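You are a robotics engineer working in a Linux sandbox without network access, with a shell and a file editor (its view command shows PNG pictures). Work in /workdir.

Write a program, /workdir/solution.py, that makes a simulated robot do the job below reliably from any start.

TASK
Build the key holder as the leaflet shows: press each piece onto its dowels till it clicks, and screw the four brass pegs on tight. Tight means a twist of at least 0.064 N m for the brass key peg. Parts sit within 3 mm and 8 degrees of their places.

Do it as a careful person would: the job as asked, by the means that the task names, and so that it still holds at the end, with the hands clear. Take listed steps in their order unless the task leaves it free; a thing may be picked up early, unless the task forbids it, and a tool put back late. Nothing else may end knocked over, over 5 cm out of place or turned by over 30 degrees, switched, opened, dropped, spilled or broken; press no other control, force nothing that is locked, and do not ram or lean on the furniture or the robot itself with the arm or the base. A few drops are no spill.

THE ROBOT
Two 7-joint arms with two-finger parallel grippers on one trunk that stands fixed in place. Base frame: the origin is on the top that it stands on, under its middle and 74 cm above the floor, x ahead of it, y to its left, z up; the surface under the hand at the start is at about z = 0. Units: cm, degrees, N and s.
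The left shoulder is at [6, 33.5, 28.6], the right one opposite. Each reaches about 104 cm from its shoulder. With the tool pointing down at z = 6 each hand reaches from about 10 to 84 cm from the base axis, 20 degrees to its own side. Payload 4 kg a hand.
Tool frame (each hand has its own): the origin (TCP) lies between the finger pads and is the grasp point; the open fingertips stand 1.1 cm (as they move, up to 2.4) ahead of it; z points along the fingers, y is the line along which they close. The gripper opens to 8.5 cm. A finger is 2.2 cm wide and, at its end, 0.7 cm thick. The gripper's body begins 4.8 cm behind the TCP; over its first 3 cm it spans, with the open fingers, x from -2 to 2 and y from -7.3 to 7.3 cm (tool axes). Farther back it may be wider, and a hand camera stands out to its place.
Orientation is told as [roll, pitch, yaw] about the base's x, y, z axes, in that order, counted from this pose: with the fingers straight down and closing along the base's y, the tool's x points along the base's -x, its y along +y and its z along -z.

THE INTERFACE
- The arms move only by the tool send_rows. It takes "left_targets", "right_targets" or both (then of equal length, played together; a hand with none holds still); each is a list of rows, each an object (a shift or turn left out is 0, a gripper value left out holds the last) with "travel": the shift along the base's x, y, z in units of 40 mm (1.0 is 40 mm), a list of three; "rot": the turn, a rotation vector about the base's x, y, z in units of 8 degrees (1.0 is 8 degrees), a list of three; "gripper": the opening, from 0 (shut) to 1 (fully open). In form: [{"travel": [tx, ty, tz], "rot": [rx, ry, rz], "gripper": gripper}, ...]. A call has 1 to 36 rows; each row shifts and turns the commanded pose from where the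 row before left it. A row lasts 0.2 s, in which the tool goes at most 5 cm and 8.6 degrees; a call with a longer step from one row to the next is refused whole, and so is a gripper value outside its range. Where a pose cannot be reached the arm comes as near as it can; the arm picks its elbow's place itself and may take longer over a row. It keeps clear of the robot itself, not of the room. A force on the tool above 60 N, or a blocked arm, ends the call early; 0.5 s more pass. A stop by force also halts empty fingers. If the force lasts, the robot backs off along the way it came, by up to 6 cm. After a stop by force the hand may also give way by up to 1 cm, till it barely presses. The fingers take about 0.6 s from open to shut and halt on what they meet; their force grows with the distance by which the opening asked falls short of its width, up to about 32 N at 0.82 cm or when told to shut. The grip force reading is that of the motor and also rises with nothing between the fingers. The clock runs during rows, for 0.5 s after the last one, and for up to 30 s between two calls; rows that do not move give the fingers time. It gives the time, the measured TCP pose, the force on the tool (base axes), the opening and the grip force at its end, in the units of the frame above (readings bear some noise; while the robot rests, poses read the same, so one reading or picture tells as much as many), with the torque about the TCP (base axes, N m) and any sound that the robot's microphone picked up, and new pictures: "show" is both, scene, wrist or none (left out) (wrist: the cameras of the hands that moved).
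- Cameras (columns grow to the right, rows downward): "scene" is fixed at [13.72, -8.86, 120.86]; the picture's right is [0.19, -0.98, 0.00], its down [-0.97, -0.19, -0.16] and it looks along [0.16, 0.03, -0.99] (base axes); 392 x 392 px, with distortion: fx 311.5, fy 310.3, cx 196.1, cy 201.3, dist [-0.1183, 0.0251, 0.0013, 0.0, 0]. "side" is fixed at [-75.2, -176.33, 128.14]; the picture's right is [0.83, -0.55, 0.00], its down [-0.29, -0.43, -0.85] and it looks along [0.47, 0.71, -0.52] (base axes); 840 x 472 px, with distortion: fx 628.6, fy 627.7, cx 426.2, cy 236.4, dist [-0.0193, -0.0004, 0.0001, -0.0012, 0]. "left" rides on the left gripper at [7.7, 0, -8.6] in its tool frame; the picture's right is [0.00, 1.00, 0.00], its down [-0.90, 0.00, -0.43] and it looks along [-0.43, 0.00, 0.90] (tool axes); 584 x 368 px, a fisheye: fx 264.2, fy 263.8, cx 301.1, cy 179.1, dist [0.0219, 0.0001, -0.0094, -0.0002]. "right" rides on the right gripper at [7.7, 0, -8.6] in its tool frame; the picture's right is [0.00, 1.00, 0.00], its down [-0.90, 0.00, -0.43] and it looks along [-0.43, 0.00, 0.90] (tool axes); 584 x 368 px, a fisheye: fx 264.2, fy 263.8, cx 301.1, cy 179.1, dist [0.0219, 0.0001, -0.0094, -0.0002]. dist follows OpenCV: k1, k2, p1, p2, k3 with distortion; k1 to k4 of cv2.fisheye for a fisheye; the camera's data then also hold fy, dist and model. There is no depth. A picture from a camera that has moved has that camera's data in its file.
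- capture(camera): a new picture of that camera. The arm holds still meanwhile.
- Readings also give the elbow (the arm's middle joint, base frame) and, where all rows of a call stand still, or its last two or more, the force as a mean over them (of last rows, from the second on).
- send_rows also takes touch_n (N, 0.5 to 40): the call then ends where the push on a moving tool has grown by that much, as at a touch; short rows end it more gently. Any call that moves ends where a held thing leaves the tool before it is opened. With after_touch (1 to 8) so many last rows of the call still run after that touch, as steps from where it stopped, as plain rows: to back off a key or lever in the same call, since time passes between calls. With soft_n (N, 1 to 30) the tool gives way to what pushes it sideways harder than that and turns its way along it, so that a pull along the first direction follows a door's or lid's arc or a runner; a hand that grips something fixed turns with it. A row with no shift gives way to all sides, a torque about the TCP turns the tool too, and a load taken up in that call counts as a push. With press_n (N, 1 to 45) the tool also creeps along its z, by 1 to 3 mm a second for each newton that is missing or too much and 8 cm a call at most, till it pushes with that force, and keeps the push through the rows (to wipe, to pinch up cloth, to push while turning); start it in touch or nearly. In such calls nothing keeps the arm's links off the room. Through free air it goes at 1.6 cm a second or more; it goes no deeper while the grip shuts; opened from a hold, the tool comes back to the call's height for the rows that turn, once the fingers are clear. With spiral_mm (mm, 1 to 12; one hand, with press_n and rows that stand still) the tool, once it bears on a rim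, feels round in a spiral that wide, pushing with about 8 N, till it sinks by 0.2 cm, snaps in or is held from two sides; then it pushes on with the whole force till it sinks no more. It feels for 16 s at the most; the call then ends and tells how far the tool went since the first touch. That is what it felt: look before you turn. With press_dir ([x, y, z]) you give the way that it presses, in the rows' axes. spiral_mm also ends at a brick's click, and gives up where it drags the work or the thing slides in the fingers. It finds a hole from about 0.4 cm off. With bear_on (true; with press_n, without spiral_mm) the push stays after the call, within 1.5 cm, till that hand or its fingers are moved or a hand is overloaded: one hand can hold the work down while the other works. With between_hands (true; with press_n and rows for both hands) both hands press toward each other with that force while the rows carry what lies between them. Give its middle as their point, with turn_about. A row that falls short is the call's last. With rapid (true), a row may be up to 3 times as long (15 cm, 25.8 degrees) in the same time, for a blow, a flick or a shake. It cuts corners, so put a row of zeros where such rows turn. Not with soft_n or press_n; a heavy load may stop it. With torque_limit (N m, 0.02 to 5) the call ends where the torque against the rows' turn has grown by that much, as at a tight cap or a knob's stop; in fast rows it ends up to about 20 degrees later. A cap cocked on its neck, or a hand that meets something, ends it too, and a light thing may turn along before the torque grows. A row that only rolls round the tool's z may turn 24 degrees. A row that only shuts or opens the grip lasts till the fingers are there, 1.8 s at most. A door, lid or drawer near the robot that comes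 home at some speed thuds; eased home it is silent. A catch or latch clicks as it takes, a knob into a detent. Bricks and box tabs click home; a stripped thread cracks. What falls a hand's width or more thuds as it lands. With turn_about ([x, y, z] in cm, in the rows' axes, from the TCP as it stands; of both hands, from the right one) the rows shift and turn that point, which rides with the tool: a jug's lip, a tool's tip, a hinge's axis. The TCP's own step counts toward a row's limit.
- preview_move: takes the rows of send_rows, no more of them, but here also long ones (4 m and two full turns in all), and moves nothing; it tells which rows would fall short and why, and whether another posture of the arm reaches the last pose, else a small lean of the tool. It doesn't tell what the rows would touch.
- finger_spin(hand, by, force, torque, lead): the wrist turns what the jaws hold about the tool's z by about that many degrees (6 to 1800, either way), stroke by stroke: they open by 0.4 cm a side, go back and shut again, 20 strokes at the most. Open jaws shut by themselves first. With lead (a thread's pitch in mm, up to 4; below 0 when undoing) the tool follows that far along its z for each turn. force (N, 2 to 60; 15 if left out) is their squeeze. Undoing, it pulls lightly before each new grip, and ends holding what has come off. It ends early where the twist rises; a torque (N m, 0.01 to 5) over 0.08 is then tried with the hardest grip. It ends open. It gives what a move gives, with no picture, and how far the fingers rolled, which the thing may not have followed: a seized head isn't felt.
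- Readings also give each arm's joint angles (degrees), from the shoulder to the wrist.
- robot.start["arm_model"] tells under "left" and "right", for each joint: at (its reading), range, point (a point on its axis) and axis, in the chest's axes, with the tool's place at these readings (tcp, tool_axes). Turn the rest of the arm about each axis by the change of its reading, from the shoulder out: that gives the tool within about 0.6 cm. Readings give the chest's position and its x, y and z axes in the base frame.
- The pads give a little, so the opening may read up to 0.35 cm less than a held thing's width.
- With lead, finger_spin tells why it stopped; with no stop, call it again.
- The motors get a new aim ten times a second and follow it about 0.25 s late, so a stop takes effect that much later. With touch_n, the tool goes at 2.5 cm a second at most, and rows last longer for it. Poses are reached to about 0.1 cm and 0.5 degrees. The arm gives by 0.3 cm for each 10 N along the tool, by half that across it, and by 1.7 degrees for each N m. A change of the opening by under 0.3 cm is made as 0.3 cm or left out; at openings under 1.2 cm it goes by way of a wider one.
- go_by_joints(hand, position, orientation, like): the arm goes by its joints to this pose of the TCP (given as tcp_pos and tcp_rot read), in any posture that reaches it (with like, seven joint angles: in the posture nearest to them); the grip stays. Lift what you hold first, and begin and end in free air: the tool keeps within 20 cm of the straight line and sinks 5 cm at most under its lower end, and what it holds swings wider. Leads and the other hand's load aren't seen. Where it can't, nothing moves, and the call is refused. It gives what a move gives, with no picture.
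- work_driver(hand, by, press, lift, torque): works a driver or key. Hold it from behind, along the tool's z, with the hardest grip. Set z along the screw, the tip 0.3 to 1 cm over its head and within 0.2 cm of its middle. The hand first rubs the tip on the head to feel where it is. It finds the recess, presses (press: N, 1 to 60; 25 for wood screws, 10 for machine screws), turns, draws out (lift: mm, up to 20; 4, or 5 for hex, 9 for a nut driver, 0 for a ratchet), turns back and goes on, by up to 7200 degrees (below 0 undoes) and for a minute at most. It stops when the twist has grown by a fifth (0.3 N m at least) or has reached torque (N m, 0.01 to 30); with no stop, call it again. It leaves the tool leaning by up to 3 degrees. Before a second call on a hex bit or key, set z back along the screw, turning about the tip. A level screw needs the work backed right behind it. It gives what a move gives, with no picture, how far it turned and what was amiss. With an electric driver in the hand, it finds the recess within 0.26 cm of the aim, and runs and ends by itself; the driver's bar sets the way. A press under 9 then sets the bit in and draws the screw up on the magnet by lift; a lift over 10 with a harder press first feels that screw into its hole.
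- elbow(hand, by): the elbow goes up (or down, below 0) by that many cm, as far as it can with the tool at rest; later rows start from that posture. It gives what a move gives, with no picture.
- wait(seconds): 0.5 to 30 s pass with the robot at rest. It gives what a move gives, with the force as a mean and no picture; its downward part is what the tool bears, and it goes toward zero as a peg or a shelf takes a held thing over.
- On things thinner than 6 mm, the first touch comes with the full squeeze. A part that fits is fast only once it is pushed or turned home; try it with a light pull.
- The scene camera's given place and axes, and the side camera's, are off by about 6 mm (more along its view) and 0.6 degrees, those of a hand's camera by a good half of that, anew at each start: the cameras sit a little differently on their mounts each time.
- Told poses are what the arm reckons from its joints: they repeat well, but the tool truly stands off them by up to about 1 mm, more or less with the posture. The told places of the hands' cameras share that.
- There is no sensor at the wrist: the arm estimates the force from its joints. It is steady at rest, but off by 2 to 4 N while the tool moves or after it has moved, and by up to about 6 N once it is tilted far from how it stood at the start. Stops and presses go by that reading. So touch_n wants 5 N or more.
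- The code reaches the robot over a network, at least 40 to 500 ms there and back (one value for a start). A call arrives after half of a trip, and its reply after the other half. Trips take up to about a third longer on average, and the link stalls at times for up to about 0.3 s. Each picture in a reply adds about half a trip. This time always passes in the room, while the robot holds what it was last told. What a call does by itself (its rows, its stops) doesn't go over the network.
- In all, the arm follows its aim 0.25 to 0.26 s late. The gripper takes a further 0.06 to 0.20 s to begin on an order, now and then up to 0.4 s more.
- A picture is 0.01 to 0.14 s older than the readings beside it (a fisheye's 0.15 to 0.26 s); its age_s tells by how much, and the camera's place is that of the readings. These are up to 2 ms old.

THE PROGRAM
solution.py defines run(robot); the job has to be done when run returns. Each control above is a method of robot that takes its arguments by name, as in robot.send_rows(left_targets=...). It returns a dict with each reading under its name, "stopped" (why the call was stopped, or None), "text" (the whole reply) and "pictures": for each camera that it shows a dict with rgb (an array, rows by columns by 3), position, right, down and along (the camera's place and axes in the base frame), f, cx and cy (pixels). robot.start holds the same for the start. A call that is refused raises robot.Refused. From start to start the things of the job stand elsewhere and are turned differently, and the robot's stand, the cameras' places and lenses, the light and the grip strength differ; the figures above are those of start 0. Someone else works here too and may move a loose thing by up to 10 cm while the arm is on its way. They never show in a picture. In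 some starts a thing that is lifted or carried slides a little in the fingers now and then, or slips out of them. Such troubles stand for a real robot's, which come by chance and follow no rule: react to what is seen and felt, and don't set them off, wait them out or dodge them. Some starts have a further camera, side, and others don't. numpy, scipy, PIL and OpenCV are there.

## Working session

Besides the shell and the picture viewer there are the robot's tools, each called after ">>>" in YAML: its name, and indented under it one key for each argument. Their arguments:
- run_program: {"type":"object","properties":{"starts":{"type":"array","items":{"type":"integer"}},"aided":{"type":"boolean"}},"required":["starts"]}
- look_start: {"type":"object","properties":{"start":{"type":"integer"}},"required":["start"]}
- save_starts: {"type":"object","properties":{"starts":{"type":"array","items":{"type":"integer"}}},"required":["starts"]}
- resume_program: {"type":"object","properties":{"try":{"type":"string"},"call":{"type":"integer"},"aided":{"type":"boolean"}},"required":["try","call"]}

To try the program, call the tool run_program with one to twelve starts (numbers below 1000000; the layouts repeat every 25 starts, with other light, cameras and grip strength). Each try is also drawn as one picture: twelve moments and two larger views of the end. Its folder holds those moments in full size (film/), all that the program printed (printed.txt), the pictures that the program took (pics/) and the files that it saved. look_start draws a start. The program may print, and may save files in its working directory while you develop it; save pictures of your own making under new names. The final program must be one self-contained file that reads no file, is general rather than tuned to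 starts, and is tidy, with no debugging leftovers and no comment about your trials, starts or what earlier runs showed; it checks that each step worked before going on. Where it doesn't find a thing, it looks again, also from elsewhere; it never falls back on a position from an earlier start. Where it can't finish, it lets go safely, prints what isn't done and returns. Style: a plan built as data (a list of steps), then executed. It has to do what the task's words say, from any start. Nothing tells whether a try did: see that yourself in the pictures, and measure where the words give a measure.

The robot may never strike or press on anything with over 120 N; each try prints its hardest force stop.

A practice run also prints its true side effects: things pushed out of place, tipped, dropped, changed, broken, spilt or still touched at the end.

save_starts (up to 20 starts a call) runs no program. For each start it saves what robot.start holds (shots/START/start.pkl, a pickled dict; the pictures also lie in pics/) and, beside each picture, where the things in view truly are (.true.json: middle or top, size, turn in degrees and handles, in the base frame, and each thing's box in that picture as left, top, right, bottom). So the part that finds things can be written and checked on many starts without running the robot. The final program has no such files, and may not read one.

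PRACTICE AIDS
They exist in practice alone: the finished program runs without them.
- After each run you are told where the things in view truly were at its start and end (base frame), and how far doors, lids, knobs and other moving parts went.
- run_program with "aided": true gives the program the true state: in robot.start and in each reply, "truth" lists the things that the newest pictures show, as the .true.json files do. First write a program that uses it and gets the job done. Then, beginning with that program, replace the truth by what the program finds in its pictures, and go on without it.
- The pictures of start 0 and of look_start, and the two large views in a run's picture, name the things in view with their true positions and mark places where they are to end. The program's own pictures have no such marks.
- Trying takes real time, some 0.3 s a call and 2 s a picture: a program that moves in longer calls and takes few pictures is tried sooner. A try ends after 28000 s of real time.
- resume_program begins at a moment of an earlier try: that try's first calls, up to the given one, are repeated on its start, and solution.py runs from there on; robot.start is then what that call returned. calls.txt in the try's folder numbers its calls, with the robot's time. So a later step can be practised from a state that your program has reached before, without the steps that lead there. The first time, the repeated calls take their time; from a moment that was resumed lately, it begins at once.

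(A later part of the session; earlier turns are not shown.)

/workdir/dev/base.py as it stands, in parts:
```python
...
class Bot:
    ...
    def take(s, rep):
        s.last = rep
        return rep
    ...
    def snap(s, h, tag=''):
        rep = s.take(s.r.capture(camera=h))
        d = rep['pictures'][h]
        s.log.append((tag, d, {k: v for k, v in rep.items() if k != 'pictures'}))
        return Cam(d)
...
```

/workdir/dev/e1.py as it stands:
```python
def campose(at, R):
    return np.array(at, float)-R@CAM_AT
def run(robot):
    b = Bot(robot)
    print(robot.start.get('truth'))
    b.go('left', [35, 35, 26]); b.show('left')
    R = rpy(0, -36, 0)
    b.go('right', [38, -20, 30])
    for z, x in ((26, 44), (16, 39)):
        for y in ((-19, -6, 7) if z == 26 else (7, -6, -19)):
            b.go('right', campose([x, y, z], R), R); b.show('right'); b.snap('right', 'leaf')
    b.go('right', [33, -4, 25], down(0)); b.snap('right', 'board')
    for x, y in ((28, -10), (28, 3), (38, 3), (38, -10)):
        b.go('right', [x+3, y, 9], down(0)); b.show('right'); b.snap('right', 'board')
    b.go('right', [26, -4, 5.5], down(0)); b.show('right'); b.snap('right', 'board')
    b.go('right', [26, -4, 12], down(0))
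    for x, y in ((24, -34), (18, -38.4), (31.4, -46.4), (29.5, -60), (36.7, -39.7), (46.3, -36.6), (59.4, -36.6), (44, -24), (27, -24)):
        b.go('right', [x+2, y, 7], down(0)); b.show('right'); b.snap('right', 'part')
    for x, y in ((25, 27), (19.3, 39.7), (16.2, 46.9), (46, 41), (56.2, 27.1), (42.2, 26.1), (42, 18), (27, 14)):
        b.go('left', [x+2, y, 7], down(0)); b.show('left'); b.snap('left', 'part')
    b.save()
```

>>> run_program:
  starts: [0]
  aided: true

```text
start 0: the program crashed; ended at 6 s after 4 calls; force stops 0; side effects: none; picture: runs/003_start0/film.png
truly, at the start (base frame, cm): miniature ledge middle [34.5, 15.8, 1.6], turned 18.0 degrees; miniature roof middle [35.5, -24.0, 2.0], turned -14.0 degrees; miniature shelf middle [56.2, 27.1, 0.7], turned 70.0 degrees; miniature stove middle [42.2, 26.1, 1.1], turned -71.0 degrees; miniature pot middle [16.2, 46.9, 1.0], turned 63.0 degrees; miniature mortar middle [19.3, 39.7, 1.1], turned 178.0 degrees; miniature pestle middle [25.0, 26.9, 0.9], turned -87.0 degrees; miniature door middle [46.0, 41.2, 0.8], turned 64.0 degrees; miniature window middle [29.5, -60.2, 0.8], turned -172.0 degrees; miniature water jar middle [59.4, -36.6, 1.0], turned 161.0 degrees; miniature cheese middle [17.6, -38.4, 0.9], turned 162.0 degrees; miniature sieve middle [46.3, -36.6, 0.8], turned -116.0 degrees; brass key peg middle [36.7, -39.7, 1.0], turned 125.0 degrees; brass key peg middle [45.0, -50.5, 1.0], turned 40.0 degrees; brass key peg middle [23.8, -33.5, 1.0], turned -179.0 degrees; brass key peg middle [31.4, -46.4, 1.0], turned -170.0 degrees
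truly, at the end (base frame, cm): miniature ledge middle [34.5, 15.8, 1.6], turned 18.0 degrees; miniature roof middle [35.5, -24.0, 2.0], turned -14.0 degrees; miniature shelf middle [56.2, 27.1, 0.7], turned 70.0 degrees; miniature stove middle [42.2, 26.1, 1.1], turned -71.0 degrees; miniature pot middle [16.2, 46.9, 1.0], turned 63.0 degrees; miniature mortar middle [19.3, 39.7, 1.1], turned 178.0 degrees; miniature pestle middle [25.0, 26.9, 0.9], turned -87.0 degrees; miniature door middle [46.0, 41.2, 0.8], turned 64.0 degrees; miniature window middle [29.5, -60.2, 0.8], turned -172.0 degrees; miniature water jar middle [59.4, -36.6, 1.0], turned 161.0 degrees; miniature cheese middle [17.6, -38.4, 0.9], turned 162.0 degrees; miniature sieve middle [46.3, -36.6, 0.8], turned -116.0 degrees; brass key peg middle [36.7, -39.7, 1.0], turned 125.0 degrees; brass key peg middle [45.0, -50.5, 1.0], turned 40.0 degrees; brass key peg middle [23.8, -33.5, 1.0], turned -179.0 degrees; brass key peg middle [31.4, -46.4, 1.0], turned -170.0 degrees
, {'name': 'miniature mortar', 'centre': [19.3, 39.7, 1.1], 'size': [3.8, 4.4, 2.2], 'yaw': 178.0, 'tilt': 0, 'foot_top_z': [0.0, 2.2]}, {'name': 'miniature pestle', 'centre': [25.0, 26.9, 0.9], 'size': [1.6, 5.8, 1.8], 'yaw': -87.0, 'tilt': 0, 'foot_top_z': [0.0, 1.8]}, {'name': 'miniature door', 'centre': [46.0, 41.2, 0.8], 'size': [4.2, 8.4, 1.6], 'yaw': 64.0, 'tilt': 0, 'foot_top_z': [0.0, 1.6]}, {'name': 'miniature window', 'centre': [29.5, -60.2, 0.8], 'size': [4.2, 4.2, 1.6], 'yaw': -172.0, 'tilt': 0, 'foot_top_z': [0.0, 1.6]}, {'name': 'miniature water jar', 'centre': [59.4, -36.6, 1.0], 'size': [3.0, 3.8, 2.0], 'yaw': 161.0, 'tilt': 0, 'foot_top_z': [0.0, 2.0]}, {'name': 'miniature cheese', 'centre': [17.6, -38.4, 0.9],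 'size': [2.6, 2.6, 1.8], 'yaw': 162.0, 'tilt': 0, 'foot_top_z': [0.0, 1.8]}, {'name': 'miniature sieve', 'centre': [46.3, -36.6, 0.8], 'size': [3.8, 3.8, 1.6], 'yaw': -116.0, 'tilt': 0, 'foot_top_z': [0.0, 1.6]}, {'name': 'brass key peg', 'centre': [36.7, -39.7, 1.0], 'size': [2.0, 2.0, 3.4], 'yaw': 125.0, 'tilt': 88, 'foot_top_z': [-0.1, 2.0]}, {'name': 'brass key peg', 'centre': [45.0, -50.5, 1.0], 'size': [2.0, 2.0, 3.4], 'yaw': 40.0, 'tilt': 88, 'foot_top_z': [-0.1, 2.0]}, {'name': 'brass key peg', 'centre': [23.8, -33.5, 1.0], 'size': [2.0, 2.0, 3.4], 'yaw': -179.0, 'tilt': 88, 'foot_top_z': [-0.1, 2.0]}, {'name': 'brass key peg', 'centre': [31.4, -46.4, 1.0], 'size': [2.0, 2.0, 3.4], 'yaw': -170.0, 'tilt': 88, 'foot_top_z': [-0.1, 2.0]}]
 t=2.6 left [35.02, 35.01, 25.99] [0.0, -0.1, -0.1] F [-0.1, 1.3, 0.8] M [-0.51, 0.01, -0.18] w 8.5 0.1 q [-71.2, 7.8, -72.7, 113.3, 8.2, 64.5, 175.1] None {}
 t=5.6 right [55.27, -19.05, 23.53] [0.4, -35.4, 0.0] F [-0.6, -0.3, 0.7] M [-0.01, 0.21, 0.3] w 8.5 0.1 q [-20.8, 25.5, -59.5, 115.1, 72.2, 40.3, 95.8] None {}
Traceback (most recent call last):
  File "solution.py", line 102, in run
    b.go('right', campose([x, y, z], R), R); b.show('right'); b.snap('right', 'leaf')
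    ~~~~^^^^^^^^^^^^^^^^^^^^^^^^^^^^^^^^^^^
  File "solution.py", line 80, in go
    p0, Ra = s.pose(h)
             ~~~~~~^^^
  File "solution.py", line 64, in pose
    return np.array(s.last[h+'_tcp_pos'], float), rpy(*s.last[h+'_tcp_rot'])
                    ~~~~~~^^^^^^^^^^^^^^
KeyError: 'right_tcp_pos'
```

```bash
cd /workdir/dev; python3 - <<'E'
s=open('base.py').read()
s=s.replace("""        rep = s.take(s.r.capture(camera=h))
        d = rep['pictures'][h]
        s.log.append((tag, d, {k: v for k, v in rep.items() if k != 'pictures'}))""","""        rep = s.r.capture(camera=h)
        d = rep['pictures'][h]
        s.log.append((tag, d, {k: v for k, v in {**s.last, **rep}.items() if k != 'pictures'}))""")
open('base.py','w').write(s)
E
sed -i "/robot.start.get('truth')/d" e1.py; cat base.py e1.py > ../solution.py; ls -R ../runs | head -40
```

```text
../runs:
003_start0

../runs/003_start0:
calls.txt
film
film.png
pics
printed.txt
solution.py

../runs/003_start0/film:
00_0s.png
01_0s.png
02_0s.png
03_6s.png
04_6s.png
05_6s.png
06_6s.png
07_6s.png
08_6s.png
09_6s.png
10_6s.png
11_6s.png

../runs/003_start0/pics:
000_left.json
000_left.png
000_right.json
000_right.png
000_scene.json
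000_scene.png
000_side.json
000_side.png
005_right.json
005_right.png
```

>>> run_program:
  starts: [0]
  aided: true

```text
start 0: the program ran to its end; ended at 61 s after 61 calls; force stops 0; side effects: none; picture: runs/004_start0/film.png
truly, at the start (base frame, cm): miniature ledge middle [34.5, 15.8, 1.6], turned 18.0 degrees; miniature roof middle [35.5, -24.0, 2.0], turned -14.0 degrees; miniature shelf middle [56.2, 27.1, 0.7], turned 70.0 degrees; miniature stove middle [42.2, 26.1, 1.1], turned -71.0 degrees; miniature pot middle [16.2, 46.9, 1.0], turned 63.0 degrees; miniature mortar middle [19.3, 39.7, 1.1], turned 178.0 degrees; miniature pestle middle [25.0, 26.9, 0.9], turned -87.0 degrees; miniature door middle [46.0, 41.2, 0.8], turned 64.0 degrees; miniature window middle [29.5, -60.2, 0.8], turned -172.0 degrees; miniature water jar middle [59.4, -36.6, 1.0], turned 161.0 degrees; miniature cheese middle [17.6, -38.4, 0.9], turned 162.0 degrees; miniature sieve middle [46.3, -36.6, 0.8], turned -116.0 degrees; brass key peg middle [36.7, -39.7, 1.0], turned 125.0 degrees; brass key peg middle [45.0, -50.5, 1.0], turned 40.0 degrees; brass key peg middle [23.8, -33.5, 1.0], turned -179.0 degrees; brass key peg middle [31.4, -46.4, 1.0], turned -170.0 degrees
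truly, at the end (base frame, cm): miniature ledge middle [34.5, 15.8, 1.6], turned 18.0 degrees; miniature roof middle [35.5, -24.0, 2.0], turned -14.0 degrees; miniature shelf middle [56.2, 27.1, 0.7], turned 70.0 degrees; miniature stove middle [42.2, 26.1, 1.1], turned -71.0 degrees; miniature pot middle [16.2, 46.9, 1.0], turned 63.0 degrees; miniature mortar middle [19.3, 39.7, 1.1], turned 178.0 degrees; miniature pestle middle [25.0, 26.9, 0.9], turned -87.0 degrees; miniature door middle [46.0, 41.2, 0.8], turned 64.0 degrees; miniature window middle [29.5, -60.2, 0.8], turned -172.0 degrees; miniature water jar middle [59.4, -36.6, 1.0], turned 161.0 degrees; miniature cheese middle [17.6, -38.4, 0.9], turned 162.0 degrees; miniature sieve middle [46.3, -36.6, 0.8], turned -116.0 degrees; brass key peg middle [36.7, -39.7, 1.0], turned 125.0 degrees; brass key peg middle [45.0, -50.5, 1.0], turned 40.0 degrees; brass key peg middle [23.8, -33.5, 1.0], turned -179.0 degrees; brass key peg middle [31.4, -46.4, 1.0], turned -170.0 degrees
 0.6, 0.0] F [0.2, 0.4, 0.3] M [0.07, 0.02, 0.1] w 8.5 0.1 q [-39.2, 50.3, -86.2, 144.9, 66.4, 56.6, 83.0] None {}
 t=33.4 right [33.33, -46.43, 7.06] [0.1, 0.2, 0.1] F [0.1, 0.7, 0.4] M [-0.09, 0.0, 0.06] w 8.5 0.1 q [-75.3, 62.8, -85.2, 129.4, 70.7, 69.7, 130.7] None {}
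 t=35.6 right [31.58, -59.91, 7.01] [-0.5, -0.1, -0.2] F [-0.4, 1.0, 1.0] M [-0.09, 0.05, 0.17] w 8.5 0.0 q [-92.3, 67.6, -85.0, 118.1, 72.5, 75.6, 157.2] None {}
 t=38.2 right [38.64, -39.73, 7.06] [0.0, -0.1, 0.1] F [-0.4, -1.2, 0.9] M [0.22, 0.02, 0.21] w 8.5 0.1 q [-59.5, 62.6, -82.9, 124.6, 70.3, 69.3, 120.3] None {}
 t=39.5 right [48.28, -36.63, 6.89] [0.0, 0.1, 0.2] F [-1.1, 0.6, 0.9] M [-0.09, -0.21, 0.24] w 8.5 0.1 q [-47.0, 65.9, -79.1, 107.5, 69.3, 73.4, 125.1] None {}
 t=40.9 right [61.42, -36.6, 7.0] [0.4, 0.1, -0.3] F [-0.2, 1.1, 0.5] M [-0.1, -0.17, 0.11] w 8.5 0.0 q [-35.4, 71.1, -75.5, 79.3, 68.1, 79.9, 140.2] None {}
 t=42.8 right [45.96, -24.02, 7.12] [-0.3, -0.3, -0.1] F [0.3, 0.0, 1.0] M [0.1, -0.01, 0.18] w 8.5 0.0 q [-30.1, 63.5, -78.1, 110.7, 68.5, 70.9, 105.8] None {}
 t=45.2 right [29.16, -23.93, 7.01] [0.1, 0.1, 0.3] F [1.0, -0.9, 0.6] M [0.13, 0.11, 0.2] w 8.5 0.0 q [-29.8, 55.5, -83.2, 139.3, 70.0, 60.3, 78.3] None {}
 t=47.3 left [26.9, 27.05, 6.98] [0.0, 0.0, -0.1] F [1.4, 0.2, 3.0] M [-0.08, 0.44, -0.18] w 8.5 0.1 q [-18.4, 26.1, -43.9, 145.0, 49.9, 23.4, 110.1] None {}
 t=48.8 left [26.83, 27.29, 7.05] [0.0, -0.1, 0.0] F [-0.7, 2.3, 0.9] M [-0.3, 0.22, -0.21] w 8.5 0.1 q [-29.1, 33.2, -60.6, 145.1, 61.8, 32.9, 95.8] None {}
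 t=49.7 left [26.84, 27.42, 7.04] [0.0, -0.1, 0.0] F [0.6, -0.1, 0.9] M [-0.04, 0.42, -0.23] w 8.5 0.1 q [-32.5, 37.5, -67.3, 145.1, 65.3, 38.3, 90.9] None {}
 t=51.8 left [47.97, 41.04, 6.96] [-0.2, 0.1, 0.0] F [-0.2, -0.2, 0.7] M [-0.08, 0.26, -0.2] w 8.5 0.1 q [-49.1, 54.6, -64.2, 107.1, 58.3, 59.4, 139.4] None {}
 t=54.3 left [58.22, 27.09, 7.02] [0.0, 0.0, 0.1] F [-0.4, -1.2, 1.2] M [0.12, 0.29, -0.26] w 8.5 0.1 q [-24.4, 60.5, -61.0, 86.7, 55.9, 66.9, 132.6] None {}
 t=56.5 left [44.34, 25.98, 6.98] [0.1, 0.0, 0.1] F [-0.9, -1.3, 0.4] M [0.11, 0.08, -0.15] w 8.5 0.0 q [-29.4, 50.7, -63.3, 114.4, 57.9, 54.7, 115.1] None {}
 t=58.3 left [43.86, 18.17, 7.06] [0.0, 0.0, 0.1] F [0.5, -0.9, 0.3] M [-0.09, 0.23, -0.22] w 8.5 0.1 q [-17.3, 51.5, -62.6, 111.2, 57.1, 55.9, 106.2] None {}
 t=60.5 left [29.11, 13.82, 7.0] [0.1, -0.1, -0.3] F [0.1, -0.7, 0.9] M [0.01, 0.1, -0.1] w 8.5 0.1 q [-3.7, 42.6, -63.0, 130.5, 59.3, 44.7, 78.6] None {}
```

```bash
cd /workdir/dev; cut -c1-200 ../runs/004_start0/printed.txt | head -18; head -c 1500 ../runs/004_start0/calls.txt; cat > mont.py <<'E'
import sys,pickle,cv2,numpy as np
def mont(ims,cols,sc=1.0,out='../pics/m.png',labels=None):
    ims=[cv2.resize(np.ascontiguousarray(i),None,fx=sc,fy=sc,interpolation=cv2.INTER_CUBIC if sc>=1 else cv2.INTER_AREA) for i in ims]
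    H=max(i.shape[0] for i in ims);W=max(i.shape[1] for i in ims)
    ims=[np.pad(i,((0,H-i.shape[0]),(0,W-i.shape[1]),(0,0))) for i in ims]
    if labels:
        for i,l in zip(ims,labels):
            cv2.putText(i,str(l),(4,16),0,0.5,(0,0,0),3);cv2.putText(i,str(l),(4,16),0,0.5,(255,255,0),1)
    while len(ims)%cols: ims.append(np.zeros_like(ims[0]))
    cv2.imwrite(out,np.vstack([np.hstack(ims[i:i+cols]) for i in range(0,len(ims),cols)])[...,::-1])
E
python3 -c "
from mont import *
L=pickle.load(open('../runs/004_start0/log.pkl','rb'))
mont([l[1]['rgb'][::-1,::-1][100:,100:500] for l in L if l[0]=='leaf'],2,2.2)
"
```

```text
 t=2.6 left [35.02, 35.01, 25.99] [0.0, -0.1, -0.1] F [-0.1, 1.3, 0.8] M [-0.51, 0.01, -0.18] w 8.5 0.1 q [-71.2, 7.8, -72.7, 113.3, 8.2, 64.5, 175.1] None {}
 t=5.6 right [55.27, -19.05, 23.53] [0.4, -35.4, 0.0] F [-0.6, -0.3, 0.7] M [-0.01, 0.21, 0.3] w 8.5 0.1 q [-20.8, 25.5, -59.5, 115.1, 72.2, 40.3, 95.8] None {}
 t=7.2 right [55.37, -5.98, 23.6] [-0.1, -36.2, 0.1] F [0.2, -0.5, 1.8] M [0.11, 0.24, 0.28] w 8.5 0.1 q [4.8, 33.1, -54.0, 103.1, 73.7, 55.0, 85.5] None {}
 t=9.5 right [55.36, 6.88, 23.6] [-0.1, -36.2, 0.1] F [0.2, 0.0, 1.9] M [0.01, 0.38, 0.19] w 8.5 0.1 q [23.6, 43.5, -51.5, 84.4, 74.2, 67.6, 85.1] None {}
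 t=10.7 right [50.17, 7.01, 13.51] [0.0, -36.2, -0.1] F [0.7, 0.1, 2.2] M [0.08, 0.4, 0.16] w 8.5 0.0 q [29.2, 48.5, -46.5, 97.2, 84.0, 62.9, 64.5] None {}
 t=12.9 right [50.34, -5.85, 13.56] [-0.1, -35.7, 0.0] F [0.4, 0.7, 1.3] M [-0.02, 0.31, 0.21] w 8.5 0.1 q [13.6, 39.4, -46.9, 116.4, 90.3, 52.3, 59.5] None {}
 t=14.4 right [50.23, -18.99, 13.53] [0.1, -36.3, 0.0] F [0.5, 1.1, 0.7] M [0.03, 0.26, 0.12] w 8.5 0.0 q [-6.3, 32.0, -46.4, 131.5, 105.8, 40.5, 54.4] None {}
 t=19.3 right [31.03, -10.04, 8.96] [0.3, 0.0, 0.2] F [-0.4, -0.1, 1.0] M [0.01, -0.03, 0.12] w 8.5 0.0 q [-0.6, 42.4, -63.4, 122.6, 52.7, 49.0, 84.4] None {}
 t=20.9 right [30.93, 3.07, 8.99] [-0.1, 0.0, 0.2] F [0.8, -2.5, 0.5] M [0.36, 0.09, 0.12] w 8.5 0.1 q [19.8, 49.2, -58.8, 104.0, 50.2, 57.5, 80.4] None {}
 t=22.9 right [40.98, 3.07, 8.96] [-0.1, -0.1, -0.2] F [1.0, -0.7, 0.7] M [0.1, 0.16, 0.23] w 8.5 0.1 q [14.5, 54.8, -58.2, 90.9, 50.7, 64.0, 94.2] None {}
 t=25.1 right [41.1, -10.12, 9.07] [-0.1, 0.0, -0.2] F [1.4, 1.7, 0.1] M [-0.17, 0.25, 0.16] w 8.5 0.1 q [-4.8, 48.9, -61.7, 107.8, 52.2, 57.2, 99.1] None {}
 t=26.8 right [26.01, -4.03, 5.47] [0.0, -0.2, 0.1] F [0.1, -1.5, 2.0] M [0.25, 0.04, 0.15] w 8.5 0.1 q [17.3, 45.9, -56.5, 122.2, 58.0, 45.1, 67.9] None {}
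 t=30.8 right [26.14, -27.57, 8.15] [-0.2, 0.6, 0.0] F [-0.3, -0.4, 0.6] M [0.18, -0.04, 0.17] w 8.5 0.1 q [-38.3, 50.3, -85.9, 144.7, 66.4, 56.5, 82.4] None {}
 t=31.7 right [26.08, -27.89, 8.12] [-0.1, 0.6, 0.0] F [0.2, 0.4, 0.3] M [0.07, 0.02, 0.1] w 8.5 0.1 q [-39.2, 50.3, -86.2, 144.9, 66.4, 56.6, 83.0] None {}
 t=33.4 right [33.33, -46.43, 7.06] [0.1, 0.2, 0.1] F [0.1, 0.7, 0.4] M [-0.09, 0.0, 0.06] w 8.5 0.1 q [-75.3, 62.8, -85.2, 129.4, 70.7, 69.7, 130.7] None {}
 t=35.6 right [31.58, -59.91, 7.01] [-0.5, -0.1, -0.2] F [-0.4, 1.0, 1.0] M [-0.09, 0.05, 0.17] w 8.5 0.0 q [-92.3, 67.6, -85.0, 118.1, 72.5, 75.6, 157.2] None {}
 t=38.2 right [38.64, -39.73, 7.06] [0.0, -0.1, 0.1] F [-0.4, -1.2, 0.9] M [0.22, 0.02, 0.21] w 8.5 0.1 q [-59.5, 62.6, -82.9, 124.6, 70.3, 69.3, 120.3] None {}
 t=39.5 right [48.28, -36.63, 6.89] [0.0, 0.1, 0.2] F [-1.1, 0.6, 0.9] M [-0.09, -0.21, 0.24] w 8.5 0.1 q [-47.0, 65.9, -79.1, 107.5, 69.3, 73.4, 125.1] None {}
1 2.6 s send_rows
2 3.9 s send_rows
3 5.6 s send_rows
4 5.6 s capture
5 7.2 s send_rows
6 7.3 s capture
7 9.5 s send_rows
8 9.5 s capture
9 10.7 s send_rows
10 10.8 s capture
11 12.9 s send_rows
12 13.0 s capture
13 14.4 s send_rows
14 14.5 s capture
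15 17.5 s send_rows
16 17.5 s capture
17 19.3 s send_rows
18 19.3 s capture
19 20.9 s send_rows
20 21.0 s capture
21 22.9 s send_rows
22 23.0 s capture
23 25.1 s send_rows
24 25.2 s capture
25 26.8 s send_rows
26 26.8 s capture
27 27.9 s send_rows
28 30.8 s send_rows
29 30.9 s capture
30 31.7 s send_rows
31 31.8 s capture
32 33.4 s send_rows
33 33.4 s capture
34 35.6 s send_rows
35 35.7 s capture
36 38.2 s send_rows
37 38.3 s capture
38 39.5 s send_rows
39 39.5 s capture
40 40.9 s send_rows
41 41.0 s capture
42 42.8 s send_rows
43 42.8 s capture
44 45.2 s send_rows
45 45.2 s capture
46 47.3 s send_rows
47 47.3 s capture
48 48.8 s send_rows
49 48.8 s capture
50 49.7 s send_rows
51 49.8 s capture
52 51.8 s send_rows
53 51.9 s capture
54 54.3 s send_rows
55 54.3 s capture
56 56.5 s send_rows
57 56.5 s capture
58 58.3 s send_rows
59 58.4 s capture
60 60.5 s send_rows
61 60.6 s capture
```

View /workdir/pics/m.png

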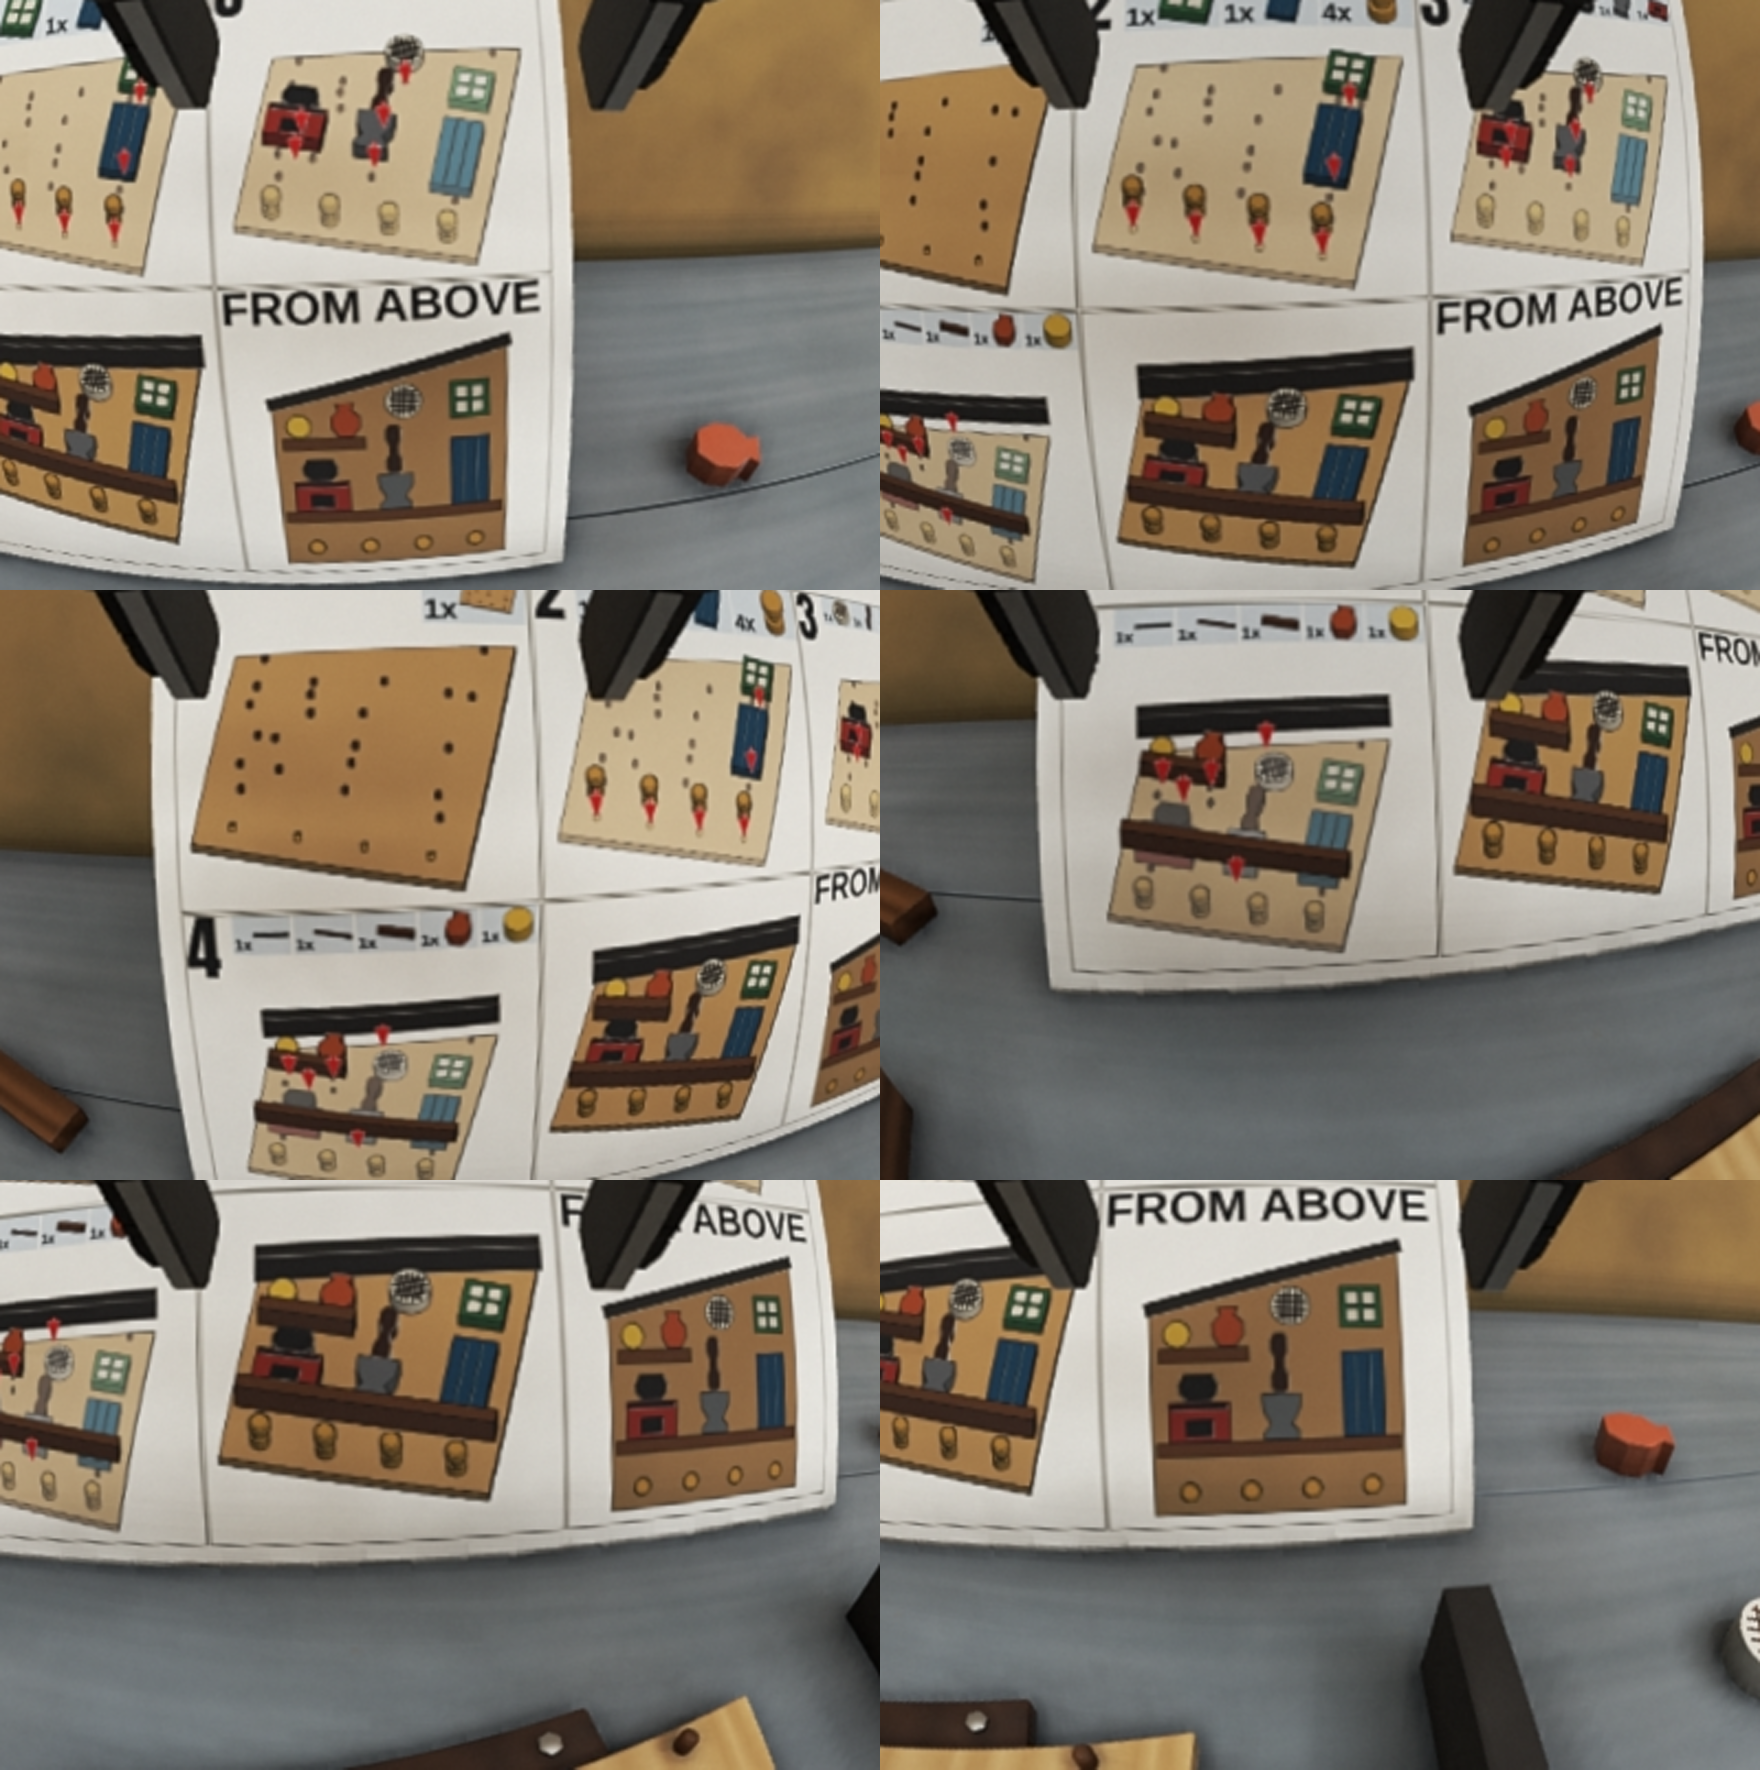

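```bash
cd /workdir/dev; python3 -c "
from mont import *
L=pickle.load(open('../runs/004_start0/log.pkl','rb'))
mont([l[1]['rgb'][:290,60:540] for l in L if l[0]=='board'],2,1.8)
P=[l[1]['rgb'][:220,160:440] for l in L if l[0]=='part']
mont(P,4,1.6,'../pics/m2.png')
"
```

```text
(no output)
```

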